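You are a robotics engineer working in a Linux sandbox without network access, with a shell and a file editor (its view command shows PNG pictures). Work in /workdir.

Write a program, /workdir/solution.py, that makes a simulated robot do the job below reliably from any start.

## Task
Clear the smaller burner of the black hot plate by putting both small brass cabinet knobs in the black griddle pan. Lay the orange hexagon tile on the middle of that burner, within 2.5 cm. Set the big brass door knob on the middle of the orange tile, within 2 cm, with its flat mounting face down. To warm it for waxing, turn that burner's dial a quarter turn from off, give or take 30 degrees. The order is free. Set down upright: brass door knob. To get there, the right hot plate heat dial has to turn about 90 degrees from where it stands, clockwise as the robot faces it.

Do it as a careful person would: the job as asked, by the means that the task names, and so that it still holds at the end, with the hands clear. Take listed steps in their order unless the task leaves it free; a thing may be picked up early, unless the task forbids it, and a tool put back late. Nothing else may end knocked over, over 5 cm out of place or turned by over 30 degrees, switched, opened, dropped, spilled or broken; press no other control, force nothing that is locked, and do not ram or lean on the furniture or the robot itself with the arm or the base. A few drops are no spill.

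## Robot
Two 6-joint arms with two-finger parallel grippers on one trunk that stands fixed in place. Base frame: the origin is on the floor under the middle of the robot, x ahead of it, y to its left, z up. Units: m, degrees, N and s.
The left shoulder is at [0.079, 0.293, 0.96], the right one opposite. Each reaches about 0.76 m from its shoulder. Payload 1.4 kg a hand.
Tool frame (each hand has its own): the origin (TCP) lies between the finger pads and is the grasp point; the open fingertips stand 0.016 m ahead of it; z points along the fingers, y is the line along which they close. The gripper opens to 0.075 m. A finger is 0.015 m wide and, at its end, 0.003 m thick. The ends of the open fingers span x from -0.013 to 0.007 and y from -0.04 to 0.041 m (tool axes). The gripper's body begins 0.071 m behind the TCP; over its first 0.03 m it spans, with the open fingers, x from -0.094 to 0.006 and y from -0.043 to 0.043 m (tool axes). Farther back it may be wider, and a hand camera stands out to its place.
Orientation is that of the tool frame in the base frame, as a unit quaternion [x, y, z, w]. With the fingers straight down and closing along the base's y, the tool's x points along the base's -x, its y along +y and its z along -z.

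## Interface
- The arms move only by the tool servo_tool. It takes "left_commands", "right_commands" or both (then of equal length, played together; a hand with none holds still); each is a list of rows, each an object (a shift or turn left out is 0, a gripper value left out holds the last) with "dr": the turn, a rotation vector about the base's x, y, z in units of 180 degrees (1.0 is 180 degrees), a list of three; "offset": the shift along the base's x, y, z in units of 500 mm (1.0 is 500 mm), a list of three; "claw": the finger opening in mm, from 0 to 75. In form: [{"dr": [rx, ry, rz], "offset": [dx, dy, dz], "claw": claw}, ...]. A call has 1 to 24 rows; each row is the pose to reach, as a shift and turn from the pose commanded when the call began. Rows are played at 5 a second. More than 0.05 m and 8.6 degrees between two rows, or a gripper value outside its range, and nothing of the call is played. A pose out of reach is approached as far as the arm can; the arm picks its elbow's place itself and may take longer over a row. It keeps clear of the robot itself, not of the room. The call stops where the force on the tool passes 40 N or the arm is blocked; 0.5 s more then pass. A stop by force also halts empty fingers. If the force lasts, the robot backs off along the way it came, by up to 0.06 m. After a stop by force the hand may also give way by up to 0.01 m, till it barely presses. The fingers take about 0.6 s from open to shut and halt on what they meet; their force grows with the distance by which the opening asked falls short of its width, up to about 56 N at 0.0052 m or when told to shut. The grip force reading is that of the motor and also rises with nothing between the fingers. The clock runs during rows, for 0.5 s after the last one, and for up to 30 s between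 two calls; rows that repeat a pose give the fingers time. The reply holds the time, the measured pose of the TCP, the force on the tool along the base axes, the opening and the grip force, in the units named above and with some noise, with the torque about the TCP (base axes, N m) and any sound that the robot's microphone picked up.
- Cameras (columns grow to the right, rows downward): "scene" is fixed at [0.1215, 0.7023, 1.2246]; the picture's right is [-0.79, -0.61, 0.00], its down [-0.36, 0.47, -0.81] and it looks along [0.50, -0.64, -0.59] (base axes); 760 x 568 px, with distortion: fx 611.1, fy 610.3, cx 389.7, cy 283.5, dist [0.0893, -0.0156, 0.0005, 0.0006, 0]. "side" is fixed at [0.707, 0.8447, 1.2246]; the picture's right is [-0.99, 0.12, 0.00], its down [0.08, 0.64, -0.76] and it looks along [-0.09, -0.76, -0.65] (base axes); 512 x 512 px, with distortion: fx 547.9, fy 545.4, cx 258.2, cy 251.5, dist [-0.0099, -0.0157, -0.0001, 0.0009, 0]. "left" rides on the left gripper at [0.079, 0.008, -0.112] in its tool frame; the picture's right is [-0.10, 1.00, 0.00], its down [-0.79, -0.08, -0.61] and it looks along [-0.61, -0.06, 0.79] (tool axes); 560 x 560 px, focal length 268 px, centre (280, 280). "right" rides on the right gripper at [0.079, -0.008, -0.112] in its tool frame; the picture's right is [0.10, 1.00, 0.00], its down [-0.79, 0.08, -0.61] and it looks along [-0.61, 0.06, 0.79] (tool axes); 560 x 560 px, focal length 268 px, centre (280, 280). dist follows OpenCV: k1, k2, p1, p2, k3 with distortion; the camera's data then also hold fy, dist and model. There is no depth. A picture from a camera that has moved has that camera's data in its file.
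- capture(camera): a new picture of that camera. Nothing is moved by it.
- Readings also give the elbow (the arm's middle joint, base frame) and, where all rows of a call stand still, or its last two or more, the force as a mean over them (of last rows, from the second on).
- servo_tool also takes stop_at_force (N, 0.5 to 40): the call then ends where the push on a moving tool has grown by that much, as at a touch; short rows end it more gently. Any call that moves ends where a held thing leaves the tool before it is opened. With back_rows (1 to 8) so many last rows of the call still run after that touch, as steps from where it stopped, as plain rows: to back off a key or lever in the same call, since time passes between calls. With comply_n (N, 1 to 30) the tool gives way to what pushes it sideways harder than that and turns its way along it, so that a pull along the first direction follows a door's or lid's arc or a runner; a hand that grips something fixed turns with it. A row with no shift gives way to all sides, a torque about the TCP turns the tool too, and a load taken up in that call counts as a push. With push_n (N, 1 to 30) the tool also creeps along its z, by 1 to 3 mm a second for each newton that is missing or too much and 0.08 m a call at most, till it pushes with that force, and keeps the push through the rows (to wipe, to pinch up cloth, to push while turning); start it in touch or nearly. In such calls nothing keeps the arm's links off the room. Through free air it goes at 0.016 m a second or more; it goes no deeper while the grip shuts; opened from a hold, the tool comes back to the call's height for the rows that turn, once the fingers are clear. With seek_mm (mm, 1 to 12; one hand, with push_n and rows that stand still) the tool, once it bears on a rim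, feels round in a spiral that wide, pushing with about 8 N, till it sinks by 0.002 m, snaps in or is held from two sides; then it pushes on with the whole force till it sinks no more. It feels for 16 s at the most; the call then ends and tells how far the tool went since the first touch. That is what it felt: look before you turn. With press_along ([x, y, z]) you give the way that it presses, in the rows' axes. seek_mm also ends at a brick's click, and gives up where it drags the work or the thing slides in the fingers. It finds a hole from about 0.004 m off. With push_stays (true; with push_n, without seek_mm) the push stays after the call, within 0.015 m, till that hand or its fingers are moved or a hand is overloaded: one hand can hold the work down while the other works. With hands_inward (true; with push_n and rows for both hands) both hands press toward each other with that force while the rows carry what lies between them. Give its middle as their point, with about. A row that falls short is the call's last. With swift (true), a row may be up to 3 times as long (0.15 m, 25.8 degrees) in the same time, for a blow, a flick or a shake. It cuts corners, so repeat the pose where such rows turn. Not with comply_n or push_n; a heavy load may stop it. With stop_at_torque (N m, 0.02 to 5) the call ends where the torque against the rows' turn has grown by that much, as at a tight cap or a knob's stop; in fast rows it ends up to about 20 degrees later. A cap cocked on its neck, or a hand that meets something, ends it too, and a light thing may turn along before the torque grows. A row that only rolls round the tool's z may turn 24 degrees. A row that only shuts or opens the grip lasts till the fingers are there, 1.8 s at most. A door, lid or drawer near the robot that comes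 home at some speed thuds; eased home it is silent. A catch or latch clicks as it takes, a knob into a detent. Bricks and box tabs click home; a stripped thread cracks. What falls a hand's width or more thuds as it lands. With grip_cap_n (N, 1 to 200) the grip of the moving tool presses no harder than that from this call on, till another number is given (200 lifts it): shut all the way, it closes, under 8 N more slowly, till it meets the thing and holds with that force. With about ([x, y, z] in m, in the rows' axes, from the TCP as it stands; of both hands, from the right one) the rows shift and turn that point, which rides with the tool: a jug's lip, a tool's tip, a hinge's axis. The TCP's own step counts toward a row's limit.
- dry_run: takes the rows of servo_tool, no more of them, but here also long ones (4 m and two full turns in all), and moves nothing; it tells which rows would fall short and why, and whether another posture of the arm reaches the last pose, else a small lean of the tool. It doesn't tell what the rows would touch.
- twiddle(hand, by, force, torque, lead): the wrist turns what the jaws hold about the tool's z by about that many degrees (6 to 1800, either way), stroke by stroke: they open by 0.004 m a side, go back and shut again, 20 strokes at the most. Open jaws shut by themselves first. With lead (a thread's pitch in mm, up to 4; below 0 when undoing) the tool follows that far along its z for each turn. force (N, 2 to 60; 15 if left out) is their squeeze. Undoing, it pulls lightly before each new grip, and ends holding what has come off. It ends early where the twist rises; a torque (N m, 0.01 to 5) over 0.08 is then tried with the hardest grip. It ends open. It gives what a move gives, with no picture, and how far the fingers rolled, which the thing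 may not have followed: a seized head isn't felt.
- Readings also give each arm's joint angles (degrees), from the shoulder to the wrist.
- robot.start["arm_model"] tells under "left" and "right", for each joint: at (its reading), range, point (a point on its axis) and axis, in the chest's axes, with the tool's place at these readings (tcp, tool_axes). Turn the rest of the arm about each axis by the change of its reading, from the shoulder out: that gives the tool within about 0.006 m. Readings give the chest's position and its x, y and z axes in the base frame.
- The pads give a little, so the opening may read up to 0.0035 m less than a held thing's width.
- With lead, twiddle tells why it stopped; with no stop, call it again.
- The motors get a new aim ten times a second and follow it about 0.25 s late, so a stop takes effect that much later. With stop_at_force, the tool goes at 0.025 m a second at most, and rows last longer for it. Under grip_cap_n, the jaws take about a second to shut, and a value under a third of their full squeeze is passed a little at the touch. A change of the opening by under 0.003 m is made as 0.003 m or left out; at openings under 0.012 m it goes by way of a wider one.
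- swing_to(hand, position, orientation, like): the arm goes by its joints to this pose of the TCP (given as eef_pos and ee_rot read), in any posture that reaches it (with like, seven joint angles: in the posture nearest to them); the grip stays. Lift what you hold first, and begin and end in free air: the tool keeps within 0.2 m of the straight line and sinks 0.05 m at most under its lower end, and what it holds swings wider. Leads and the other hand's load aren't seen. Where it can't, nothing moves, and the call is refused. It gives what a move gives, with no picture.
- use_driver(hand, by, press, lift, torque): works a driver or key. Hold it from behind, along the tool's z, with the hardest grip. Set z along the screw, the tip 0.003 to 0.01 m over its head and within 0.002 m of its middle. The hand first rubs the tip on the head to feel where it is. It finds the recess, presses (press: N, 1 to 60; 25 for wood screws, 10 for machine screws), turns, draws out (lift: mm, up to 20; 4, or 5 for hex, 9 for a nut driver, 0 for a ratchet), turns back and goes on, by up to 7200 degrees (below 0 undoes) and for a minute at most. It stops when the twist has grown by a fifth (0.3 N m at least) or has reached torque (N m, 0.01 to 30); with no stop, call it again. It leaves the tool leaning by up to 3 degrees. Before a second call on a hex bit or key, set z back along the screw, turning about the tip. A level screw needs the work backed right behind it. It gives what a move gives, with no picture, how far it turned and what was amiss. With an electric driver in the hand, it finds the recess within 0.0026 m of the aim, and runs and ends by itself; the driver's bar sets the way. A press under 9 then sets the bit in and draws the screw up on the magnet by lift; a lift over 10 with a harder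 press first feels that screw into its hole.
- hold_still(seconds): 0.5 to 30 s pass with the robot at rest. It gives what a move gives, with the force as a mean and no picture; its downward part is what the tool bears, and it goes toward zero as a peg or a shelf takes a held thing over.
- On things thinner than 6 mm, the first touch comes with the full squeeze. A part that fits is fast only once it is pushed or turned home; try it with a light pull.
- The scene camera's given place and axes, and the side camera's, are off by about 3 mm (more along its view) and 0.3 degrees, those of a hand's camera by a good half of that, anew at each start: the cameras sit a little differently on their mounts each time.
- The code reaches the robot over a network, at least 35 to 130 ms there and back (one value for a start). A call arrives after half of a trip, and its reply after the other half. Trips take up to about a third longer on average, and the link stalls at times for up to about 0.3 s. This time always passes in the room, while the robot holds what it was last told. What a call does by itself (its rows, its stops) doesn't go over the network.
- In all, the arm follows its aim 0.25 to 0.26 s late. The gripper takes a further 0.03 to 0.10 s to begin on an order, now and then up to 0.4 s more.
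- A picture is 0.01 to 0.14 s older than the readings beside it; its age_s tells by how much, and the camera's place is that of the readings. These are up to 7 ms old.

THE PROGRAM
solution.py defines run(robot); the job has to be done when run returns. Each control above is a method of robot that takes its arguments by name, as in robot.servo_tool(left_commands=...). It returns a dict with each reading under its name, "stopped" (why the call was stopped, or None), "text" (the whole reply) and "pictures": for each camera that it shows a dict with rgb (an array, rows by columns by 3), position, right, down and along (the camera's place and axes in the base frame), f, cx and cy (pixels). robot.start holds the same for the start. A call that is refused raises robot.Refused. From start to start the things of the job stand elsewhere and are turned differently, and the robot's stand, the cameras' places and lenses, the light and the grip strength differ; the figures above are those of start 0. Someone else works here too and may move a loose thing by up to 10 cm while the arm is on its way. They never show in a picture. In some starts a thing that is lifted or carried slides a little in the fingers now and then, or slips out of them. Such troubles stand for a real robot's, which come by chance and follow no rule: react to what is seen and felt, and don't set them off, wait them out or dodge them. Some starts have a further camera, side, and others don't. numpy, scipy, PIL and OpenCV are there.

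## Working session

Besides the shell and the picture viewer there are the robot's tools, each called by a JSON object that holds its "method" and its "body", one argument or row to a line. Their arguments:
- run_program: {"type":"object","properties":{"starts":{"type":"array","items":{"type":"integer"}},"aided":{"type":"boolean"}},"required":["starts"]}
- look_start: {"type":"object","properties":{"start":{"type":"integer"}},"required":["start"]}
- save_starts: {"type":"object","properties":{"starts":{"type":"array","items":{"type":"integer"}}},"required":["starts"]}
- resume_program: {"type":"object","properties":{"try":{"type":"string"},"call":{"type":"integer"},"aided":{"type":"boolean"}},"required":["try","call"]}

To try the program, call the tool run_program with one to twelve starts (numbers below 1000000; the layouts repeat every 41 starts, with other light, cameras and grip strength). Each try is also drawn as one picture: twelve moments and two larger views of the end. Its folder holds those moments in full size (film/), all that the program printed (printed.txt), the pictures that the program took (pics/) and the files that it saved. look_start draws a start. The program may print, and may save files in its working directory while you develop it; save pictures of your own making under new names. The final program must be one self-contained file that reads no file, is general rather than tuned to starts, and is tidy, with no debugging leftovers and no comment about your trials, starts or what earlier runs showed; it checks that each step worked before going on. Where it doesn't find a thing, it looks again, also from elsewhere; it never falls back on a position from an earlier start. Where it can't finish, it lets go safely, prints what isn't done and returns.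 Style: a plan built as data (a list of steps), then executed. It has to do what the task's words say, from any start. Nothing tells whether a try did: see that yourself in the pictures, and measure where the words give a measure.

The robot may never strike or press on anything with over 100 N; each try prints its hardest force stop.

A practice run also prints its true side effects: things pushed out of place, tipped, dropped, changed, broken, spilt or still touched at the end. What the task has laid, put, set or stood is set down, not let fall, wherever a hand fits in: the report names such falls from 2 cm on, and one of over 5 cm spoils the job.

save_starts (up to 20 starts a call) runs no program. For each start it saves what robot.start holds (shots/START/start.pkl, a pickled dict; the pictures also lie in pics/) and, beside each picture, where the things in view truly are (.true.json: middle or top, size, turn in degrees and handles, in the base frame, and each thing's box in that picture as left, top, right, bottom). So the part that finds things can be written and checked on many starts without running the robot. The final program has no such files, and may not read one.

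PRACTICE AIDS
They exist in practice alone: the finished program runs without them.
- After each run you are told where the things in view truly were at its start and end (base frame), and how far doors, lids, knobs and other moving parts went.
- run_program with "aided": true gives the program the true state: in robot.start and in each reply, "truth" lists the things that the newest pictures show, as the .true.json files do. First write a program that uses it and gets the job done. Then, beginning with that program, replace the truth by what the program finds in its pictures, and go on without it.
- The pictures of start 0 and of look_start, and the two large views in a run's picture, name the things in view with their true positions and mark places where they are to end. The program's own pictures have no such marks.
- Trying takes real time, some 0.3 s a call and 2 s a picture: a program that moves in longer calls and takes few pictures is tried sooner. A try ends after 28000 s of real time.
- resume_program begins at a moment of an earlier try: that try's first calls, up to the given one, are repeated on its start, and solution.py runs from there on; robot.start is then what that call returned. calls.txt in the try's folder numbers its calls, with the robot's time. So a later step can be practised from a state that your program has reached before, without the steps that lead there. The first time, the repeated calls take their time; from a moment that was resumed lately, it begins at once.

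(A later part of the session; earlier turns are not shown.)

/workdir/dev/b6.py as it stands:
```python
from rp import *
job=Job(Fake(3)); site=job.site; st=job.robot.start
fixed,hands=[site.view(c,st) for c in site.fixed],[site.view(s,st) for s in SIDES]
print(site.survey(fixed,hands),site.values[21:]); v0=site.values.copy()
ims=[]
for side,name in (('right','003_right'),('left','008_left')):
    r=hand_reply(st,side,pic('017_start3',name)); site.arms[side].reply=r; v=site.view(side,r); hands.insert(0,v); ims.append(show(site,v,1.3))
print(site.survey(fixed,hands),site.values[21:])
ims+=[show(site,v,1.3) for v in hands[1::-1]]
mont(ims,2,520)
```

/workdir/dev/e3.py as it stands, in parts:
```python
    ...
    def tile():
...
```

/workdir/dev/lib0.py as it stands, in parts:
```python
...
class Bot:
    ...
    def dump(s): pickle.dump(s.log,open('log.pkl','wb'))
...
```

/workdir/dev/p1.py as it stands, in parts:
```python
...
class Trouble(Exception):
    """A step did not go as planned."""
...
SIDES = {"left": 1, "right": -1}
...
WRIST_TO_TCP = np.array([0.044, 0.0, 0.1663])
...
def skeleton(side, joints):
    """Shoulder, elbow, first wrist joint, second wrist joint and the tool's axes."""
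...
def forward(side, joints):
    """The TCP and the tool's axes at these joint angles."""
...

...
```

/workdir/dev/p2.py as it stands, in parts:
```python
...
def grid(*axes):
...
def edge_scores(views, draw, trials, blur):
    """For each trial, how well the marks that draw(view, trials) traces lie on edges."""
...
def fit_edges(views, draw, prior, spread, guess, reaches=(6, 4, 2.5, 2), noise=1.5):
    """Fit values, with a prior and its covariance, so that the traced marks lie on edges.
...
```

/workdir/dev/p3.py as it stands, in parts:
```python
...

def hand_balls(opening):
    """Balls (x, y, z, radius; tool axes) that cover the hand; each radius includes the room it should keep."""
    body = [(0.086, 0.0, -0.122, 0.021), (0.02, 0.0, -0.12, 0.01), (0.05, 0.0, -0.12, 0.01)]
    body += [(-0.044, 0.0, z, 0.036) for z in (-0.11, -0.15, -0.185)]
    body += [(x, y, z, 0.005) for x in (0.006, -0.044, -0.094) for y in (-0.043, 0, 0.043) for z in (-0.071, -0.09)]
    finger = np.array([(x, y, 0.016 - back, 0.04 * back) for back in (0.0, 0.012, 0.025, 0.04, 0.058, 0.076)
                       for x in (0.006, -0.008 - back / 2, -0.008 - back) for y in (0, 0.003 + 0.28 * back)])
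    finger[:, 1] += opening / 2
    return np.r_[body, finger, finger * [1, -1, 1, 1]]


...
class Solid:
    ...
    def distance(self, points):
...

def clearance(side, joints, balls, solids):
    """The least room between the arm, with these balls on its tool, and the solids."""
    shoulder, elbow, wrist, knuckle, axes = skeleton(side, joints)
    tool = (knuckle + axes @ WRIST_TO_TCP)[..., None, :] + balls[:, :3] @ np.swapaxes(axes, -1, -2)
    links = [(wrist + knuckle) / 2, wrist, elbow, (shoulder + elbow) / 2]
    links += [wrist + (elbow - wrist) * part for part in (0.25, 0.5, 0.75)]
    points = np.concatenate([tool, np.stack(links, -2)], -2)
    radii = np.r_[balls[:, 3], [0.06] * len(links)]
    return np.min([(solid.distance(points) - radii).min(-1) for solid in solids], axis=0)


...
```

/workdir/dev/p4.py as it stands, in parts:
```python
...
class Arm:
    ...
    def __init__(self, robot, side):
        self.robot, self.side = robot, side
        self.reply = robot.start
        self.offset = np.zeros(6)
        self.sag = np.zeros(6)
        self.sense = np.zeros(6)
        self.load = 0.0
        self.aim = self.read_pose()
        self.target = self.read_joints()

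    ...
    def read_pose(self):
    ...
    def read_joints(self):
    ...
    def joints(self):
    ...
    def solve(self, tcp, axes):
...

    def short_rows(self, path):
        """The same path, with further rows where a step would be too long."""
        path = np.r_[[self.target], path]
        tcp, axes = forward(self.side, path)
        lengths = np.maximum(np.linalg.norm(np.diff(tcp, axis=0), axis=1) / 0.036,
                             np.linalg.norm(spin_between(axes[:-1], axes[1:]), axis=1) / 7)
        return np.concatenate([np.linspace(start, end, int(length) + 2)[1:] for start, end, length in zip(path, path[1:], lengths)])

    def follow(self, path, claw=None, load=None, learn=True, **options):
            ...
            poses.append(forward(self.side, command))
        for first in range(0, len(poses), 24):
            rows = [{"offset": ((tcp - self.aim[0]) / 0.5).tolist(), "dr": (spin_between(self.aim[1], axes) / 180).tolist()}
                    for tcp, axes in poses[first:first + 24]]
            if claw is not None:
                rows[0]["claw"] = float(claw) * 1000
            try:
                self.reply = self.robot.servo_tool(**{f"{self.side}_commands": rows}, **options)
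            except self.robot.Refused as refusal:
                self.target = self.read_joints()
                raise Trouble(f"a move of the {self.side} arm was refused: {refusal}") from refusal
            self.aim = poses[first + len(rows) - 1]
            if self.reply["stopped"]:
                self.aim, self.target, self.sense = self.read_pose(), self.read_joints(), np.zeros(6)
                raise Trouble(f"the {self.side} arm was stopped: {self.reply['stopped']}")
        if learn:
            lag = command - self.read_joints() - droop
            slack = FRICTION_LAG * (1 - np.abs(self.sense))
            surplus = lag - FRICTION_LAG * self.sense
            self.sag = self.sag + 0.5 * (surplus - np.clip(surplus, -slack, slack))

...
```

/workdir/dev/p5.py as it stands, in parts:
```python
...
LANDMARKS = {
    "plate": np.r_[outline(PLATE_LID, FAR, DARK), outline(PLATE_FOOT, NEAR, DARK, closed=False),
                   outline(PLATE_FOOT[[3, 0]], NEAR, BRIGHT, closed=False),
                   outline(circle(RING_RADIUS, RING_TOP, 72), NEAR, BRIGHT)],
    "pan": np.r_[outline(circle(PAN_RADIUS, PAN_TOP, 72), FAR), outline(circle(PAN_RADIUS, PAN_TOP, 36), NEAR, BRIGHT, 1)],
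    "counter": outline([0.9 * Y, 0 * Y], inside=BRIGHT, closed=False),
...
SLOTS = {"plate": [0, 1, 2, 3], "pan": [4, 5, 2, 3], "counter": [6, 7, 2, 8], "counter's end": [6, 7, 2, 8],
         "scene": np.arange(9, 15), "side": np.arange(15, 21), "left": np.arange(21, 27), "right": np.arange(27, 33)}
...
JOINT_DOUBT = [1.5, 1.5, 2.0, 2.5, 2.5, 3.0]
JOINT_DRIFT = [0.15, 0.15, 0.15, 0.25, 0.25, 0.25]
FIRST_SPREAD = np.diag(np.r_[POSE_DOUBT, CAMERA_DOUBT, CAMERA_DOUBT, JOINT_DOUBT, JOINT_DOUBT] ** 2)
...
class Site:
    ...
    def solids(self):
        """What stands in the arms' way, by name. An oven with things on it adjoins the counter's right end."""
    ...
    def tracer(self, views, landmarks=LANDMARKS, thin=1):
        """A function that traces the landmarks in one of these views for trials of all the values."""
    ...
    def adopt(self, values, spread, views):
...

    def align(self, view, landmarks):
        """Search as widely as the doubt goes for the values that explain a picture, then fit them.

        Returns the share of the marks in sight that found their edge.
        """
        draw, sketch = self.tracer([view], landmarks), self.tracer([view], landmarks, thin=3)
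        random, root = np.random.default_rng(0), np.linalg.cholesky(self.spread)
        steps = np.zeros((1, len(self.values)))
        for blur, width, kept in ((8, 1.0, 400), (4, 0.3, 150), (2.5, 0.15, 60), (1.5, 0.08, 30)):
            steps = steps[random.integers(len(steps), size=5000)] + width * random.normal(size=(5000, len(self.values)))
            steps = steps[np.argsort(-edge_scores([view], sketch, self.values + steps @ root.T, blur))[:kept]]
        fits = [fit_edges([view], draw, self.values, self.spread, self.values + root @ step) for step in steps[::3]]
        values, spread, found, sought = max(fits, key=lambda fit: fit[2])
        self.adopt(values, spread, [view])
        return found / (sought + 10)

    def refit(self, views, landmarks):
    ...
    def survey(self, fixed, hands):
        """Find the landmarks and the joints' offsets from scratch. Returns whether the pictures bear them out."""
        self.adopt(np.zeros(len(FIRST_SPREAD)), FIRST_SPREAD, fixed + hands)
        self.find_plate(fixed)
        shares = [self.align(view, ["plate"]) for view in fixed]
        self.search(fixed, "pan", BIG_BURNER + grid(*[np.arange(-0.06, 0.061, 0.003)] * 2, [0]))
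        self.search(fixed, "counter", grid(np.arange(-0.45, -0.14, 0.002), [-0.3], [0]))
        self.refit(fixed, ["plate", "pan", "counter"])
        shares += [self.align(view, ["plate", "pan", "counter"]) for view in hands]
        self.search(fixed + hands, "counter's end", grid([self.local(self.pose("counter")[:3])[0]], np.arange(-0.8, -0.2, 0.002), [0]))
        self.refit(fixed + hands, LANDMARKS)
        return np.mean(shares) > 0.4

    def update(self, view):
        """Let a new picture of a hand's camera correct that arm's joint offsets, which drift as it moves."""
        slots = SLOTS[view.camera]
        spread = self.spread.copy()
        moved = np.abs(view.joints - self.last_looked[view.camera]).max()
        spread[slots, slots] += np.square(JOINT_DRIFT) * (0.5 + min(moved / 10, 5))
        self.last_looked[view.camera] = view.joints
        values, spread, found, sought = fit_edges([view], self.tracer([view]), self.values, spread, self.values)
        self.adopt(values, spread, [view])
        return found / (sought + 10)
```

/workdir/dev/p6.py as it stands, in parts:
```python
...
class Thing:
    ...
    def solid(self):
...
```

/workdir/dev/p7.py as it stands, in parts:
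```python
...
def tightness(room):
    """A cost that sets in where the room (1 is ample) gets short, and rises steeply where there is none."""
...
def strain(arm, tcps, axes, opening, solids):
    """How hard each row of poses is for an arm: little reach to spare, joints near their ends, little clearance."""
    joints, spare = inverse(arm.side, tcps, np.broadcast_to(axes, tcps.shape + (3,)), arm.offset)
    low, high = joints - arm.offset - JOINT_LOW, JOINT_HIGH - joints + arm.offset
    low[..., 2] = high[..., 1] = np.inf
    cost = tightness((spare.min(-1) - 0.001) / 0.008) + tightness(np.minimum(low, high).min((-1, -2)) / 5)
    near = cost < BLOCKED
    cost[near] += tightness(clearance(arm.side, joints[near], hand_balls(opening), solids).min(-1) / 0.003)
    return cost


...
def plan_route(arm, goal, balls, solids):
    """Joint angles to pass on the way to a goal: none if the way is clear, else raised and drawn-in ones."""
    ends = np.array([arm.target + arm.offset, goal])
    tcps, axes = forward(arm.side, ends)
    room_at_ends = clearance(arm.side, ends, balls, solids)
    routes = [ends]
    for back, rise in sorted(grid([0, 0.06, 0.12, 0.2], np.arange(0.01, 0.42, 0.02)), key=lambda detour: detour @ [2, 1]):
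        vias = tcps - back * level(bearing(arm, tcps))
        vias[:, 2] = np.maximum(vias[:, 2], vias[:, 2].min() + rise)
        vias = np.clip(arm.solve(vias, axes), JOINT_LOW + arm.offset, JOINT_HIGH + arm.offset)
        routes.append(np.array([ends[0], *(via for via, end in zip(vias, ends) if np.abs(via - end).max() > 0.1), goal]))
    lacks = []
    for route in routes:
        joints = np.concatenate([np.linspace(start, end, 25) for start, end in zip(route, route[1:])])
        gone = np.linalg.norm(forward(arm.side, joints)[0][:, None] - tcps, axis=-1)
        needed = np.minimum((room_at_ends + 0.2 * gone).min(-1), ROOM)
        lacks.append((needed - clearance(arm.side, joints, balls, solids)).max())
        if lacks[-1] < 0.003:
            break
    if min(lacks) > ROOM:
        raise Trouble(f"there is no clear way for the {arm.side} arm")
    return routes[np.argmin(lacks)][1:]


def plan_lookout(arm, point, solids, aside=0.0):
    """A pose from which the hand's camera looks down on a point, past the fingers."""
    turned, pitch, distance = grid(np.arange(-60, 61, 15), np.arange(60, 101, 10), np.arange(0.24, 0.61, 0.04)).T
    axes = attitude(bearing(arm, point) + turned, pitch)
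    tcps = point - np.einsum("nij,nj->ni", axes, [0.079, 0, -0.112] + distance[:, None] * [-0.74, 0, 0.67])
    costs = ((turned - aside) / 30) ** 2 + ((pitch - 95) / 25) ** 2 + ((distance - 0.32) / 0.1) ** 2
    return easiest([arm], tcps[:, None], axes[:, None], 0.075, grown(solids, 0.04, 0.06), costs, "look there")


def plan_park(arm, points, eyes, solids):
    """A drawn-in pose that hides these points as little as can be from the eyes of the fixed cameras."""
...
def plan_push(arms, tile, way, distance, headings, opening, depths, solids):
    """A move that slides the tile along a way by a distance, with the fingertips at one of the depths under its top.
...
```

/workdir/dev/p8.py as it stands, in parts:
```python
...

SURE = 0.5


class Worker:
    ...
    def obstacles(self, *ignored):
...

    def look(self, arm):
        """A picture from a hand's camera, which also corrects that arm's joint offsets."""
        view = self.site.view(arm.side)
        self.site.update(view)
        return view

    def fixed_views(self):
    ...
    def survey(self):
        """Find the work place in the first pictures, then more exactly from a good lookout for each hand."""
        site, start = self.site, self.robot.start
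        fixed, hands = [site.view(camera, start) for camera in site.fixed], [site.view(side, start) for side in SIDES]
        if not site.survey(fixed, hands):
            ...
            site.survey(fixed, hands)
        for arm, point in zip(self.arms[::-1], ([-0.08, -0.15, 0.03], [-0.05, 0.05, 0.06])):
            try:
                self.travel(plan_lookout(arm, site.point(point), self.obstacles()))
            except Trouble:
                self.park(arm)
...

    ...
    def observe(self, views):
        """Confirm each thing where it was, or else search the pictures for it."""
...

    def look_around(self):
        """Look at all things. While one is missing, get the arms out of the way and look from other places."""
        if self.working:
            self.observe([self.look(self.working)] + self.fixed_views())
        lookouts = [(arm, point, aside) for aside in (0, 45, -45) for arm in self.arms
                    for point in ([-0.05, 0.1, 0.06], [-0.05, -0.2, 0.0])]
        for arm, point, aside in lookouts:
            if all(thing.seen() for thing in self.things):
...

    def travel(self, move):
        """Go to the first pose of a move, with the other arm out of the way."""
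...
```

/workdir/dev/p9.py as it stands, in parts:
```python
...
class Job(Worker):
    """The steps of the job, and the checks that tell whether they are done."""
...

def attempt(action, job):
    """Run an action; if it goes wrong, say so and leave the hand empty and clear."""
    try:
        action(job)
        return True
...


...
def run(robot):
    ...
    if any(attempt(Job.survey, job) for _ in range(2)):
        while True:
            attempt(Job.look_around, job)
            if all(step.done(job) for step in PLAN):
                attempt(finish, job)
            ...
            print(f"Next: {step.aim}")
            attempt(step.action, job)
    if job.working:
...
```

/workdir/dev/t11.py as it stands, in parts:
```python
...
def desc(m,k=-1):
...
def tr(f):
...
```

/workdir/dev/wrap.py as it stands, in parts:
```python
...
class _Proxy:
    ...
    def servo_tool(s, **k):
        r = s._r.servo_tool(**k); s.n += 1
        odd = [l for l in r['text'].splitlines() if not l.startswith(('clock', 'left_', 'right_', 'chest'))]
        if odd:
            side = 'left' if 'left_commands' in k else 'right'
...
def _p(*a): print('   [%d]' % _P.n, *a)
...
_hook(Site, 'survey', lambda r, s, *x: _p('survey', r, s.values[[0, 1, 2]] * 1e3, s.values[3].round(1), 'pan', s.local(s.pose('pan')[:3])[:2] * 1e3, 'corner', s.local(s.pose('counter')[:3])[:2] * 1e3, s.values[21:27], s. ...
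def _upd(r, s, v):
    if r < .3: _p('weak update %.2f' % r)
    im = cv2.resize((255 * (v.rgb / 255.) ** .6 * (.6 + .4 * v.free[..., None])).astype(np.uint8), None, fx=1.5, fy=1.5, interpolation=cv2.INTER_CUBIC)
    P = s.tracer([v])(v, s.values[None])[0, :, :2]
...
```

```bash
cd /workdir/dev && cat > ed.py <<'E'
def ed(f, *pairs):
    s = open('/workdir/dev/' + f).read()
    for a, b in zip(pairs[::2], pairs[1::2]):
        assert s.count(a) == 1, (f, s.count(a), a)
        s = s.replace(a, b)
    open('/workdir/dev/' + f, 'w').write(s)
E
python - <<'E'
from ed import ed
ed('p3.py',
'''def clearance(side, joints, balls, solids):
    """The least room between the arm, with these balls on its tool, and the solids."""
    shoulder, elbow, wrist, knuckle, axes = skeleton(side, joints)
    tool = (knuckle + axes @ WRIST_TO_TCP)[..., None, :] + balls[:, :3] @ np.swapaxes(axes, -1, -2)
    links = [(wrist + knuckle) / 2, wrist, elbow, (shoulder + elbow) / 2]
    links += [wrist + (elbow - wrist) * part for part in (0.25, 0.5, 0.75)]
    points = np.concatenate([tool, np.stack(links, -2)], -2)
    radii = np.r_[balls[:, 3], [0.06] * len(links)]
    return np.min([(solid.distance(points) - radii).min(-1) for solid in solids], axis=0)
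''',
'''def arm_balls(side, joints, balls):
    """The middles and radii of the balls on the tool, then of those that cover the arm up to the elbow."""
    _, elbow, wrist, knuckle, axes = skeleton(side, joints)
    tool = (knuckle + axes @ WRIST_TO_TCP)[..., None, :] + balls[:, :3] @ np.swapaxes(axes, -1, -2)
    links = [(wrist + knuckle) / 2] + [wrist + (elbow - wrist) * part for part in np.linspace(0, 1, 5)]
    return np.concatenate([tool, np.stack(links, -2)], -2), np.r_[balls[:, 3], 0.045, 0.052, 0.037, 0.037, 0.037, 0.065]


def clearance(side, joints, balls, solids):
    """The least room between the arm, with these balls on its tool, and the solids."""
    points, radii = arm_balls(side, joints, balls)
    return np.min([(solid.distance(points) - radii).min(-1) for solid in solids], axis=0)


def body_clearance(side, joints, balls):
    """The least room to the beam that bears the arms, and between the hand's camera and the upper arm."""
    points, radii = arm_balls(side, joints, balls)
    beam = np.linalg.norm(np.maximum(np.abs(points - BEAM_MIDDLE) - BEAM_HALF, 0), axis=-1) - radii
    shoulder, elbow = skeleton(side, joints)[:2]
    upper_arm = np.linalg.norm(np.linspace(shoulder, elbow, 9) - points[..., 0, :], axis=-1).min(0) - 0.058
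    return np.minimum(beam.min(-1), upper_arm)
''',
'''def hand_balls(opening):
    """Balls (x, y, z, radius; tool axes) that cover the hand; each radius includes the room it should keep."""''',
'''BEAM_MIDDLE, BEAM_HALF = np.array([0.0, 0.0, 0.824]), np.array([0.15, 0.42, 0.028])


def hand_balls(opening):
    """Balls (x, y, z, radius; tool axes) that cover the hand, its camera first, with the room they should keep."""''')
ed('p4.py',
'''        self.load = 0.0
        self.aim''','''        self.load = 0.0
        self.body_gap = 0.014
        self.aim''',
'''    def short_rows(self, path):''',
'''    def room(self, joints, balls, solids):
        """The room that is left at these true joint angles. The robot guards its own body by the read ones."""
        return np.minimum(clearance(self.side, joints, balls, solids),
                          body_clearance(self.side, joints - self.offset, balls) - self.body_gap)

    def halted(self, why):
        """Take up the thread where the arm has got to, and give up the move."""
        self.target, self.sense = self.read_joints(), np.zeros(6)
        self.aim = forward(self.side, self.target + self.sag)
        raise Trouble(f"the {self.side} arm {why}")

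    def short_rows(self, path):''',
'''            except self.robot.Refused as refusal:
                self.target = self.read_joints()
                raise Trouble(f"a move of the {self.side} arm was refused: {refusal}") from refusal
            self.aim = poses[first + len(rows) - 1]
            if self.reply["stopped"]:
                self.aim, self.target, self.sense = self.read_pose(), self.read_joints(), np.zeros(6)
                raise Trouble(f"the {self.side} arm was stopped: {self.reply['stopped']}")
''','''            except self.robot.Refused as refusal:
                self.halted(f"may not move so: {refusal}")
            self.aim = poses[first + len(rows) - 1]
            if self.reply["stopped"]:
                self.halted(f"was stopped: {self.reply['stopped']}")
            if "would meet" in self.reply["text"]:
                self.body_gap += 0.008
                self.halted("came too near the robot itself")
            if np.linalg.norm(self.read_pose()[0] - self.aim[0]) > 0.05:
                self.halted("fell short")
''')
ed('p7.py',
'tightness(clearance(arm.side, joints[near], hand_balls(opening), solids).min(-1) / 0.003)','tightness(arm.room(joints[near], hand_balls(opening), solids).min(-1) / 0.003)',
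'room_at_ends = clearance(arm.side, ends, balls, solids)','room_at_ends = arm.room(ends, balls, solids)',
'(needed - clearance(arm.side, joints, balls, solids))','(needed - arm.room(joints, balls, solids))',
'''"""Joint angles to pass on the way to a goal: none if the way is clear, else raised and drawn-in ones."""''',
'''"""Joint angles to pass on the way to a goal: none if the way is clear, else raised, drawn-in or stretched ones."""''',
'''sorted(grid([0, 0.06, 0.12, 0.2], np.arange(0.01, 0.42, 0.02)), key=lambda detour: detour @ [2, 1]):''',
'''sorted(grid([-0.1, -0.05, 0, 0.06, 0.12, 0.2], np.arange(0, 0.42, 0.02)), key=lambda way: abs(way) @ [2, 1])[1:]:''')
E
cat t11.py
```

```text
from ld import *
np.set_printoptions(precision=3,suppress=True,linewidth=220)
def desc(m,k=-1):
    R=m.axes[k]; return '%s c%.1f h%d p%d'%(m.arm.side[0].upper(),m.cost,round(heading_of(R[:,2])),round(-np.degrees(np.arcsin(R[2,2]))))
def tr(f):
    try: return f()
    except Trouble as e: return 'XXXX'
for n in eval(sys.argv[1]):
    r=Fake(n); arms={s:Arm(r,s) for s in SIDES}; A=list(arms.values()); S=Site(r,arms); c,R=frame(n); h=heading_of(R[:,0]); t0=time.time()
    S.values[:9]=[*c[:2],.44,h,*(c+R@[-.02,.24,0])[:2],*(c+R@[-.2396,-.415,0])[:2],h]
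    so=S.solids(); so['box']=Solid(S.point([-.14,-.235,0]),BOX_HALF,.49,h); tile,door,k1,k2=make_things(); T=truth(n)
    for t in (tile,door,k1,k2): t.axes=np.eye(3)
    tile.middle=S.point([-.14,-.235,.0535]); tile.axes=turn(2,h+30); door.middle=np.array([t['centre'] for t in T if 'door' in t['name']][0])
    k1.middle=S.point([-.05,.015,.0875]); k2.middle=S.point([.01,.035,.0875]); out=[]
    SO=lambda *th:list(so.values())+[t.solid() for t in th]
    def spots(th,others):
        P=S.point(grid(np.arange(-.225,.06,.02),np.arange(-.165,.14,.02),[0])); sl=SO(*others); top=support(sl,P)
        ok=(support(sl,P[:,None]+circle(th.radius+.003))==top[:,None]).all(1)&np.isin(top,[so[k].top for k in('counter','plate','burner')])
        P[:,2]=top+th.height/2; P=P[ok]; return P[::len(P)//20+1]
    def carry(th,g,goals,others):
        o=''
        for _ in range(3):
            try: a,b,p=plan_carry(A,g,th.middle,goals,spots(th,others),SO(*others))
            except Trouble: return o+'XXXX'
            th.middle=p; o+=desc(a)+'>c%.1f'%b.cost
            if np.linalg.norm(goals-p,axis=1).min()<1e-6: return o
            o+=' via'+str(S.local(p))+' '
    G=S.pose('pan')[:3]+(PAN_FLOOR+.0125)*Z+np.r_[circle(.03,0,6),circle(.065,0,12)]
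    out+=[carry(k1,KNOB_GRASP,G,[tile,door,k2])]; out+=[carry(k2,KNOB_GRASP,G[flat_distance(G,k1.middle)>.045],[tile,door,k1])]
    f=level(h)
    out+=['hook',tr(lambda:desc(plan_push(A,tile,tile.middle,-f,.03,[h],.07,[.014,.01,.007],SO(door))))]
    tile.middle=tile.middle-.03*f
    def sc():
        m=plan_scoop(A,tile,f,.03,SO(door)); a=m.arm; a.pose=lambda:m.pose(-1)
        o=desc(m)+' r%d'%np.sign(m.axes[0][2,1])
        try: l=plan_lay(a,np.array([0,0,.036]),turn(0,90),S.point(BURNER_TOP*Z),SO(door))
        except Trouble: return o+' lay XXXX'
        return o+' lay '+desc(l)+' s%d'%(l.index//130*5)
    out+=['scoop',tr(sc)]
    tile.middle=S.point([0,0,.0785])
    out+=['door',carry(door,DOOR_KNOB_GRASP,tile.middle[None]+.0355*Z,[tile,k1,k2])]
    def dl():
        m,s=plan_turn(A,S.point(DIAL_FOOT),h,90,SO(door,tile)); return desc(m,2)+' %d'%s
    out+=['dial',tr(dl)]
    print(n,c[:2],'|'.join(out),tr(lambda:[round(plan_park(a,c,SO()).cost,1).item() for a in A]),'%.0fs'%(time.time()-t0),flush=True)
```

```bash
cd /workdir/dev && python - <<'E'
from ed import ed
ed('p5.py',
'''    def align(self, view, landmarks):
        """Search as widely as the doubt goes for the values that explain a picture, then fit them.

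        Returns the share of the marks in sight that found their edge.
        """
        draw, sketch = self.tracer([view], landmarks), self.tracer([view], landmarks, thin=3)
        random, root = np.random.default_rng(0), np.linalg.cholesky(self.spread)
        steps = np.zeros((1, len(self.values)))
        for blur, width, kept in ((8, 1.0, 400), (4, 0.3, 150), (2.5, 0.15, 60), (1.5, 0.08, 30)):
            steps = steps[random.integers(len(steps), size=5000)] + width * random.normal(size=(5000, len(self.values)))
            steps = steps[np.argsort(-edge_scores([view], sketch, self.values + steps @ root.T, blur))[:kept]]
        fits = [fit_edges([view], draw, self.values, self.spread, self.values + root @ step) for step in steps[::3]]
        values, spread, found, sought = max(fits, key=lambda fit: fit[2])
        self.adopt(values, spread, [view])
        return found / (sought + 10)
''',
'''    def align(self, views, landmarks, trials=5000):
        """Search as widely as the doubt goes for the values that explain these pictures, then fit them.

        Returns the share of the marks in sight that found their edge.
        """
        draw, sketch = self.tracer(views, landmarks), self.tracer(views, landmarks, thin=3)
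        random, root = np.random.default_rng(0), np.linalg.cholesky(self.spread)
        steps = np.zeros((1, len(self.values)))
        for blur, width, kept in ((8, 1.2, 400), (4, 0.35, 150), (2.5, 0.18, 60), (1.5, 0.1, 30)):
            steps = steps[random.integers(len(steps), size=trials)] + width * random.normal(size=(trials, len(self.values)))
            steps = steps[np.argsort(-edge_scores(views, sketch, self.values + steps @ root.T, blur))[:kept * trials // 5000]]
        fits = [fit_edges(views, draw, self.values, self.spread, self.values + root @ step) for step in (0 * steps[0], *steps[::3])]
        values, spread, found, sought = max(fits, key=lambda fit: fit[2] - np.square(np.linalg.solve(root, fit[0] - self.values)).sum() / 2)
        self.adopt(values, spread, views)
        return found / (sought + 10)
''',
'self.align(view, ["plate"]) for view in fixed]','self.align([view], ["plate"]) for view in fixed]',
'''[self.align(view, ["plate", "pan", "counter"]) for view in hands]''',
'''[self.align([view for view in hands if view.camera == side], ["plate", "pan", "counter"]) for side in SIDES]''',
'''    def update(self, view):
        """Let a new picture of a hand's camera correct that arm's joint offsets, which drift as it moves."""
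        slots = SLOTS[view.camera]
        spread = self.spread.copy()
        moved = np.abs(view.joints - self.last_looked[view.camera]).max()
        spread[slots, slots] += np.square(JOINT_DRIFT) * (0.5 + min(moved / 10, 5))
        self.last_looked[view.camera] = view.joints
        values, spread, found, sought = fit_edges([view], self.tracer([view]), self.values, spread, self.values)
        self.adopt(values, spread, [view])
        return found / (sought + 10)
''','''    def update(self, view, afresh=False):
        """Let a new picture of a hand's camera correct that arm's joint offsets, which drift as it moves."""
        slots = SLOTS[view.camera]
        moved = np.abs(view.joints - self.last_looked[view.camera]).max()
        self.spread[slots, slots] += np.square(JOINT_DOUBT) / 2 if afresh else np.square(JOINT_DRIFT) * (0.5 + min(moved / 10, 5))
        self.last_looked[view.camera] = view.joints
        return self.align([view], LANDMARKS, 5000 if afresh else 2000)
''',
'self.adopt(np.zeros(len(FIRST_SPREAD)), FIRST_SPREAD, fixed + hands)','self.adopt(np.zeros(len(FIRST_SPREAD)), FIRST_SPREAD.copy(), fixed + hands)')
ed('p7.py',
'''"""A pose from which the hand's camera looks down on a point, past the fingers."""
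    turned, pitch, distance = grid(np.arange(-60, 61, 15), np.arange(60, 101, 10), np.arange(0.24, 0.61, 0.04)).T''',
'''"""A pose from which the hand's camera looks down on a point, well clear of the fingers."""
    turned, pitch, distance = grid(np.arange(-60, 61, 15), np.arange(40, 101, 10), np.arange(0.24, 0.61, 0.04)).T''',
'[-0.74, 0, 0.67]','[-0.35, 0, 0.94]',
'((pitch - 95) / 25) ** 2 + ((distance - 0.32) / 0.1) ** 2','((pitch - 75) / 25) ** 2 + ((distance - 0.32) / 0.1) ** 2')
ed('p8.py',
'''    def look(self, arm):
        """A picture from a hand's camera, which also corrects that arm's joint offsets."""
        view = self.site.view(arm.side)
        self.site.update(view)
        return view
''','''    def look(self, arm, afresh=False):
        """A picture from a hand's camera, which also corrects that arm's joint offsets."""
        view = self.site.view(arm.side)
        self.site.update(view, afresh)
        return view
''',
'''        for arm, point in zip(self.arms[::-1], ([-0.08, -0.15, 0.03], [-0.05, 0.05, 0.06])):
            try:
                self.travel(plan_lookout(arm, site.point(point), self.obstacles()))
''','''        self.working = self.arms[0]
        for arm in self.arms[::-1]:
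            try:
                self.travel(plan_lookout(arm, site.point(WATCHED[arm.side]), self.obstacles()))
''',
'''SURE = 0.5
''','''SURE = 0.5
WATCHED = {"left": [-0.06, 0.08, 0.06], "right": [-0.08, -0.12, 0.04]}
''',
'''        if self.working:
            self.observe([self.look(self.working)] + self.fixed_views())
        lookouts = [(arm, point, aside) for aside in (0, 45, -45) for arm in self.arms
                    for point in ([-0.05, 0.1, 0.06], [-0.05, -0.2, 0.0])]
''','''        arm = self.working
        if arm:
            if afresh:
                self.travel(plan_lookout(arm, self.site.point(WATCHED[arm.side]), self.obstacles()))
            self.observe([self.look(arm, afresh)] + self.fixed_views())
        lookouts = [(arm, point, aside) for aside in (0, 45, -45) for arm in self.arms
                    for point in ([-0.05, 0.1, 0.06], [-0.05, -0.2, 0.0])]
''',
'''    def look_around(self):
        """Look at all things. While one is missing, get the arms out of the way and look from other places."""''',
'''    def look_around(self, afresh):
        """Look at all things, after a mishap afresh from a good lookout. While one is missing, look from elsewhere."""''')
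ed('p9.py',
'''def attempt(action, job):
    """Run an action; if it goes wrong, say so and leave the hand empty and clear."""
    try:
        action(job)''','''def attempt(action, job, *details):
    """Run an action; if it goes wrong, say so and leave the hand empty and clear."""
    try:
        action(job, *details)''',
'''        while True:
            attempt(Job.look_around, job)
''','''        went_well = True
        while True:
            attempt(Job.look_around, job, not went_well)
''',
'''            attempt(step.action, job)''','''            went_well = attempt(step.action, job)''')
ed('wrap.py',
'''if not l.startswith(('clock', 'left_', 'right_', 'chest'))]
        if odd''','''if not l.startswith(('clock', 'left_', 'right_', 'chest', 'left joints allow', 'right joints allow'))]
        if odd''',
'''def _upd(r, s, v):
    if r < .3: _p('weak update %.2f' % r)
''','''import pickle as _pk
_U = []
def _upd(r, s, v, afresh=False):
    if r < .3 or afresh: _p('update %.2f' % r, afresh, s.arms[v.camera].offset)
    a = s.arms[v.camera]; k = SLOTS[v.camera]
    _U.append(dict(n=_P.n, side=v.camera, r=r, q=v.joints, off=a.offset.copy(), cov=s.spread[np.ix_(k, k)], sense=a.sense.copy(), load=a.load, values=s.values.copy(), replies={x: {k: w for k, w in b.reply.items() if k not in ('pictures', 'truth', 'arm_model')} for x, b in s.arms.items()})); _pk.dump(_U, open('upd.pkl', 'wb'))
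''')
s=open('t11.py').read()
s=s.replace("plan_push(A,tile,tile.middle,-f,.03,[h],.07,[.014,.01,.007],SO(door))","plan_push(A,tile,-f,.03,[h],.07,[.014,.01,.007,.005],SO(door))").replace("plan_park(a,c,SO()).cost","plan_park(a,c[None],[np.array([.5,1,1.3])],SO()).cost")
s=s.replace("'%.0fs'%","'look',[tr(lambda:desc(plan_lookout(a,S.point(WATCHED[a.side]),SO()))) for a in A],'%.0fs'%")
open('t11.py','w').write(s)
E
./mk.sh; export OMP_NUM_THREADS=1; python b6.py; (python t11.py "range(0,21)" > o1.txt & python t11.py "range(21,41)" > o2.txt; wait); cat o1.txt o2.txt | cut -c1-330
```

```text
1645 ../solution.py
True [ 1.8  0.4 -0.3  1.8  2.2 -3.6 -0.8  0.7 -0.3  1.2 -0.7  2.3]
True [ 1.   0.3  0.2  1.5  2.2 -4.7 -2.4  0.9 -0.8  2.2 -1.1  0.4]
0 [0.64  0.015] L c0.0 h-27 p52>c0.0|L c0.7 h-23 p36>c0.4|hook|R c0.0 h0 p70|scoop|R c0.2 h-22 p18 r-1 lay R c0.1 h36 p31 s0|door|R c0.6 h20 p32>c0.6|dial|L c2.1 h-27 p25 90 [0.1, 0.1] look ['L c0.0 h-22 p70', 'R c0.0 h21 p70'] 16s
1 [0.513 0.251] L c0.0 h-10 p60>c0.1|L c0.0 h-2 p56>c0.0|hook|R c21.9 h45 p35|scoop|R c0.2 h45 p24 r-1 lay R c8.1 h73 p34 s45|door|L c12.6 h-19 p44>c12.1|dial|L c2.6 h11 p27 90 [0.1, 0.1] look ['L c0.0 h-6 p80', 'R c0.0 h40 p70'] 16s
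2 [ 0.59  -0.035] L c0.0 h-34 p56>c0.0|L c0.1 h-29 p44>c0.1|hook|R c0.0 h0 p70|scoop|R c0.4 h-30 p21 r-1 lay R c0.1 h27 p31 s0|door|R c0.0 h1 p56>c0.0|dial|R c1.8 h-21 p32 90 [0.1, 0.1] look ['L c0.0 h-28 p70', 'R c0.0 h18 p70'] 20s
3 [0.64  0.115] L c0.0 h-18 p52>c0.0|L c0.1 h-14 p48>c0.1|hook|R c0.0 h0 p70|scoop|R c0.2 h0 p24 r-1 lay R c7.6 h51 p34 s40|door|R c0.0 h13 p56>c0.0 via[-0.205 -0.085  0.032] L c0.0 h-36 p52>c0.0|dial|L c1.4 h-21 p32 90 [0.1, 0.1] look ['L c0.0 h-11 p70', 'R c0.0 h31 p70'] 20s
4 [ 0.59  -0.035] L c0.0 h-34 p56>c0.0|L c0.1 h-29 p44>c0.1|hook|R c0.0 h0 p70|scoop|R c0.4 h-30 p21 r-1 lay R c0.1 h27 p31 s0|door|R c0.0 h10 p56>c0.0|dial|R c1.8 h-21 p32 90 [0.1, 0.1] look ['L c0.0 h-28 p70', 'R c0.0 h18 p70'] 21s
5 [0.64  0.015] L c0.0 h-27 p52>c0.0|L c0.7 h-23 p36>c0.4|hook|R c0.0 h0 p70|scoop|R c0.2 h-22 p18 r-1 lay R c0.1 h36 p31 s0|door|R c0.7 h43 p32>c0.6|dial|L c2.1 h-27 p25 90 [0.1, 0.1] look ['L c0.0 h-22 p70', 'R c0.0 h21 p70'] 16s
6 [ 0.64  -0.085] L c1.1 h-35 p32>c0.5|R c1.3 h23 p32>c2.0|hook|R c0.0 h0 p70|scoop|R c0.4 h30 p21 r1 lay R c0.1 h20 p31 s0|door|R c0.1 h2 p48>c0.1|dial|R c0.7 h-18 p25 90 [0.1, 0.1] look ['L c0.0 h-30 p70', 'R c0.0 h11 p70'] 15s
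7 [0.64  0.015] L c0.0 h-27 p52>c0.0|L c0.7 h-23 p36>c0.4|hook|R c0.0 h0 p70|scoop|R c0.2 h-22 p18 r-1 lay R c0.1 h36 p31 s0|door|R c0.6 h23 p32>c0.6|dial|L c2.1 h-27 p25 90 [0.1, 0.1] look ['L c0.0 h-22 p70', 'R c0.0 h21 p70'] 17s
8 [ 0.59  -0.135] R c0.0 h21 p52>c0.0|R c0.0 h20 p56>c0.0|hook|R c0.0 h0 p70|scoop|R c0.2 h22 p21 r1 lay R c0.1 h17 p31 s0|door|R c0.0 h-7 p56>c0.0|dial|R c1.7 h-28 p20 90 [0.1, 0.1] look ['L c0.0 h-37 p70', 'R c0.0 h6 p70'] 18s
9 [0.54  0.115] L c0.0 h-22 p56>c0.0|L c0.0 h-17 p56>c0.0|hook|R c0.0 h0 p70|scoop|R c2.3 h-30 p36 r-1 lay R c0.1 h41 p31 s0|door|R c0.1 h16 p44>c0.1|dial|L c4.8 h0 p33 45 [0.1, 0.1] look ['L c0.0 h-14 p70', 'R c0.0 h36 p70'] 22s
10 [0.59  0.015] L c0.0 h-29 p56>c0.0|L c0.0 h-25 p52>c0.0|hook|R c0.0 h0 p70|scoop|R c0.2 h-22 p18 r-1 lay R c0.1 h31 p31 s0|door|R c0.0 h2 p52>c0.1|dial|L c4.4 h-41 p29 90 [0.1, 0.1] look ['L c0.0 h-24 p70', 'R c0.0 h23 p70'] 20s
11 [0.64  0.015] L c0.0 h-27 p52>c0.0|L c0.7 h-23 p36>c0.4|hook|R c0.0 h0 p70|scoop|R c0.2 h-22 p18 r-1 lay R c0.1 h36 p31 s0|door|R c0.6 h19 p32>c0.6|dial|L c2.1 h-27 p25 90 [0.1, 0.1] look ['L c0.0 h-22 p70', 'R c0.0 h21 p70'] 16s
12 [0.59  0.165] L c0.0 h-14 p56>c0.0|L c0.0 h-10 p56>c0.0|hook|R c0.0 h0 p70|scoop|L c0.9 h-30 p27 r-1 lay L c0.1 h-14 p31 s0|door|R c0.0 h25 p56>c0.0 via[-0.205 -0.085  0.032] L c0.0 h-34 p56>c0.0|dial|L c2.0 h-16 p44 90 [0.1, 0.1] look ['L c0.0 h-7 p70', 'R c0.0 h37 p70'] 24s
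13 [0.59  0.065] L c0.0 h-25 p56>c0.0|L c0.0 h-20 p56>c0.0|hook|R c0.0 h0 p70|scoop|R c0.3 h-15 p24 r-1 lay R c0.1 h35 p31 s0|door|R c0.2 h10 p40>c0.2|dial|L c2.8 h-39 p35 90 [0.1, 0.1] look ['L c0.0 h-18 p70', 'R c0.0 h29 p70'] 21s
14 [0.59  0.065] L c0.0 h-25 p56>c0.0|L c0.0 h-20 p56>c0.0|hook|R c0.0 h0 p70|scoop|R c0.3 h-15 p24 r-1 lay R c0.1 h35 p31 s0|door|R c0.2 h7 p40>c0.2|dial|L c2.8 h-39 p35 90 [0.1, 0.1] look ['L c0.0 h-18 p70', 'R c0.0 h29 p70'] 20s
15 [0.59  0.015] L c0.0 h-29 p56>c0.0|L c0.0 h-25 p52>c0.0|hook|R c0.0 h0 p70|scoop|R c0.2 h-22 p18 r-1 lay R c0.1 h31 p31 s0|door|R c0.0 h9 p52>c0.1|dial|L c4.4 h-41 p29 90 [0.1, 0.1] look ['L c0.0 h-24 p70', 'R c0.0 h23 p70'] 19s
16 [ 0.59  -0.035] L c0.0 h-34 p56>c0.0|L c0.1 h-29 p44>c0.1|hook|R c0.0 h0 p70|scoop|R c0.4 h-30 p21 r-1 lay R c0.1 h27 p31 s0|door|R c0.0 h2 p56>c0.0|dial|R c1.8 h-21 p32 90 [0.1, 0.1] look ['L c0.0 h-28 p70', 'R c0.0 h18 p70'] 20s
17 [0.64  0.015] L c0.0 h-27 p52>c0.0|L c0.7 h-23 p36>c0.4|hook|R c0.0 h0 p70|scoop|R c0.2 h-22 p18 r-1 lay R c0.1 h36 p31 s0|door|R c0.6 h19 p32>c0.6|dial|L c2.1 h-27 p25 90 [0.1, 0.1] look ['L c0.0 h-22 p70', 'R c0.0 h21 p70'] 15s
18 [ 0.64  -0.035] L c0.1 h-31 p44>c0.1|L c10.0 h-27 p32>c3.0|hook|R c0.0 h0 p70|scoop|R c0.4 h-30 p18 r-1 lay R c0.1 h25 p31 s0|door|R c0.2 h17 p44>c0.2|dial|R c0.8 h-15 p28 90 [0.1, 0.1] look ['L c0.0 h-26 p70', 'R c0.0 h16 p70'] 16s
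19 [0.64  0.015] L c0.0 h-27 p52>c0.0|L c0.7 h-23 p36>c0.4|hook|R c0.0 h0 p70|scoop|R c0.2 h-22 p18 r-1 lay R c0.1 h36 p31 s0|door|R c0.7 h-19 p32>c0.6|dial|L c2.1 h-27 p25 90 [0.1, 0.1] look ['L c0.0 h-22 p70', 'R c0.0 h21 p70'] 15s
20 [0.69  0.065] L c0.1 h-21 p44>c0.1|L c16.3 h-17 p32>c12.5|hook|R c0.2 h0 p60|scoop|R c0.1 h-7 p21 r-1 lay R c10.0 h45 p34 s55|door|R c13.2 h10 p40>c12.2 via[-0.205 -0.165  0.032] L c1.3 h-43 p32>c1.8|dial|L c4.3 h-8 p24 45 [0.1, 0.1] look ['L c0.0 h-15 p70', 'R c0.0 h24 p70'] 12s
21 [ 0.64  -0.035] L c0.1 h-31 p44>c0.1|L c10.0 h-27 p32>c3.0|hook|R c0.0 h0 p70|scoop|R c0.4 h-30 p18 r-1 lay R c0.1 h25 p31 s0|door|R c0.2 h18 p44>c0.2|dial|R c0.8 h-15 p28 90 [0.1, 0.1] look ['L c0.0 h-26 p70', 'R c0.0 h16 p70'] 16s
22 [ 0.59  -0.035] L c0.0 h-34 p56>c0.0|L c0.1 h-29 p44>c0.1|hook|R c0.0 h0 p70|scoop|R c0.4 h-30 p21 r-1 lay R c0.1 h27 p31 s0|door|R c0.0 h-1 p56>c0.0|dial|R c1.8 h-21 p32 90 [0.1, 0.1] look ['L c0.0 h-28 p70', 'R c0.0 h18 p70'] 20s
23 [ 0.64  -0.085] L c1.1 h-35 p32>c0.5|R c1.3 h23 p32>c2.0|hook|R c0.0 h0 p70|scoop|R c0.4 h30 p21 r1 lay R c0.1 h20 p31 s0|door|R c0.1 h-3 p48>c0.1|dial|R c0.7 h-18 p25 90 [0.1, 0.1] look ['L c0.0 h-30 p70', 'R c0.0 h11 p70'] 15s
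24 [0.59  0.165] L c0.0 h-14 p56>c0.0|L c0.0 h-10 p56>c0.0|hook|R c0.0 h0 p70|scoop|L c0.9 h-30 p27 r-1 lay L c0.1 h-14 p31 s0|door|R c0.0 h22 p56>c0.0 via[-0.205 -0.085  0.032] L c0.0 h-34 p56>c0.0|dial|L c2.0 h-16 p44 90 [0.1, 0.1] look ['L c0.0 h-7 p70', 'R c0.0 h37 p70'] 24s
25 [0.64  0.115] L c0.0 h-18 p52>c0.0|L c0.1 h-14 p48>c0.1|hook|R c0.0 h0 p70|scoop|R c0.2 h0 p24 r-1 lay R c7.6 h51 p34 s40|door|R c0.1 h15 p48>c0.1 via[-0.205 -0.085  0.032] L c0.0 h-36 p52>c0.0|dial|L c1.4 h-21 p32 90 [0.1, 0.1] look ['L c0.0 h-11 p70', 'R c0.0 h31 p70'] 20s
26 [0.59  0.065] L c0.0 h-25 p56>c0.0|L c0.0 h-20 p56>c0.0|hook|R c0.0 h0 p70|scoop|R c0.3 h-15 p24 r-1 lay R c0.1 h35 p31 s0|door|R c0.2 h9 p40>c0.2|dial|L c2.8 h-39 p35 90 [0.1, 0.1] look ['L c0.0 h-18 p70', 'R c0.0 h29 p70'] 22s
27 [0.64  0.015] L c0.0 h-27 p52>c0.0|L c0.7 h-23 p36>c0.4|hook|R c0.0 h0 p70|scoop|R c0.2 h-22 p18 r-1 lay R c0.1 h36 p31 s0|door|R c0.6 h24 p32>c0.6|dial|L c2.1 h-27 p25 90 [0.1, 0.1] look ['L c0.0 h-22 p70', 'R c0.0 h21 p70'] 17s
28 [ 0.463 -0.442] R c0.0 h-14 p56>c0.0|R c0.0 h-16 p56>c0.0|hook|R c0.0 h-45 p70|scoop|R c1.0 h-90 p21 r-1 lay R c0.2 h-34 p34 s0|door|R c0.0 h-62 p56>c0.0|dial|R c4.3 h-59 p17 45 [0.1, 0.1] look ['L c1.0 h-57 p60', 'R c0.0 h-33 p80'] 14s
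29 [ 0.59  -0.035] L c0.0 h-34 p56>c0.0|L c0.1 h-29 p44>c0.1|hook|R c0.0 h0 p70|scoop|R c0.4 h-30 p21 r-1 lay R c0.1 h27 p31 s0|door|R c0.0 h7 p56>c0.0|dial|R c1.8 h-21 p32 90 [0.1, 0.1] look ['L c0.0 h-28 p70', 'R c0.0 h18 p70'] 20s
30 [ 0.59  -0.035] L c0.0 h-34 p56>c0.0|L c0.1 h-29 p44>c0.1|hook|R c0.0 h0 p70|scoop|R c0.4 h-30 p21 r-1 lay R c0.1 h27 p31 s0|door|R c0.0 h7 p56>c0.0|dial|R c1.8 h-21 p32 90 [0.1, 0.1] look ['L c0.0 h-28 p70', 'R c0.0 h18 p70'] 20s
31 [ 0.64  -0.085] L c1.1 h-35 p32>c0.5|R c1.3 h23 p32>c2.0|hook|R c0.0 h0 p70|scoop|R c0.4 h30 p21 r1 lay R c0.1 h20 p31 s0|door|R c0.1 h-3 p48>c0.1|dial|R c0.7 h-18 p25 90 [0.1, 0.1] look ['L c0.0 h-30 p70', 'R c0.0 h11 p70'] 14s
32 [0.64  0.015] L c0.0 h-27 p52>c0.0|L c0.7 h-23 p36>c0.4|hook|R c0.0 h0 p70|scoop|R c0.2 h-22 p18 r-1 lay R c0.1 h36 p31 s0|door|R c0.6 h21 p32>c0.6|dial|L c2.1 h-27 p25 90 [0.1, 0.1] look ['L c0.0 h-22 p70', 'R c0.0 h21 p70'] 15s
33 [ 0.59  -0.035] L c0.0 h-34 p56>c0.0|L c0.1 h-29 p44>c0.1|hook|R c0.0 h0 p70|scoop|R c0.4 h-30 p21 r-1 lay R c0.1 h27 p31 s0|door|R c0.0 h0 p56>c0.0|dial|R c1.8 h-21 p32 90 [0.1, 0.1] look ['L c0.0 h-28 p70', 'R c0.0 h18 p70'] 20s
34 [ 0.54  -0.085] L c0.0 h-41 p56>c0.0|L c0.0 h-36 p52>c0.0|hook|R c0.0 h0 p70|scoop|R c0.5 h30 p21 r1 lay R c0.1 h24 p31 s0|door|R c0.0 h-6 p56>c0.0|dial|R c4.8 h-12 p30 45 [0.1, 0.1] look ['L c0.0 h-36 p70', 'R c0.0 h13 p70'] 22s
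35 [ 0.64  -0.035] L c0.1 h-31 p44>c0.1|L c10.0 h-27 p32>c3.0|hook|R c0.0 h0 p70|scoop|R c0.4 h-30 p18 r-1 lay R c0.1 h25 p31 s0|door|R c0.2 h-9 p44>c0.2|dial|R c0.8 h-15 p28 90 [0.1, 0.1] look ['L c0.0 h-26 p70', 'R c0.0 h16 p70'] 16s
36 [ 0.534 -0.442] R c0.0 h-12 p52>c0.0|R c0.0 h-14 p52>c0.0|hook|R c0.0 h-45 p70|scoop|R c0.6 h-82 p18 r-1 lay R c0.1 h-24 p31 s0|door|R c0.0 h-41 p56>c0.0|dial|R c0.7 h-66 p18 90 [0.1, 0.1] look ['L c1.2 h-53 p50', 'R c0.0 h-27 p70'] 10s
37 [ 0.59  -0.035] L c0.0 h-34 p56>c0.0|L c0.1 h-29 p44>c0.1|hook|R c0.0 h0 p70|scoop|R c0.4 h-30 p21 r-1 lay R c0.1 h27 p31 s0|door|R c0.0 h5 p56>c0.0|dial|R c1.8 h-21 p32 90 [0.1, 0.1] look ['L c0.0 h-28 p70', 'R c0.0 h18 p70'] 18s
38 [0.59  0.065] L c0.0 h-25 p56>c0.0|L c0.0 h-20 p56>c0.0|hook|R c0.0 h0 p70|scoop|R c0.3 h-15 p24 r-1 lay R c0.1 h35 p31 s0|door|R c0.4 h-12 p40>c0.2|dial|L c2.8 h-39 p35 90 [0.1, 0.1] look ['L c0.0 h-18 p70', 'R c0.0 h29 p70'] 20s
39 [0.59  0.165] L c0.0 h-14 p56>c0.0|L c0.0 h-10 p56>c0.0|hook|R c0.0 h0 p70|scoop|L c0.9 h-30 p27 r-1 lay L c0.1 h-14 p31 s0|door|R c0.0 h24 p56>c0.0 via[-0.205 -0.085  0.032] L c0.0 h-34 p56>c0.0|dial|L c2.0 h-16 p44 90 [0.1, 0.1] look ['L c0.0 h-7 p70', 'R c0.0 h37 p70'] 23s
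40 [ 0.59  -0.035] L c0.0 h-34 p56>c0.0|L c0.1 h-29 p44>c0.1|hook|R c0.0 h0 p70|scoop|R c0.4 h-30 p21 r-1 lay R c0.1 h27 p31 s0|door|R c0.0 h-2 p56>c0.0|dial|R c1.8 h-21 p32 90 [0.1, 0.1] look ['L c0.0 h-28 p70', 'R c0.0 h18 p70'] 19s
```

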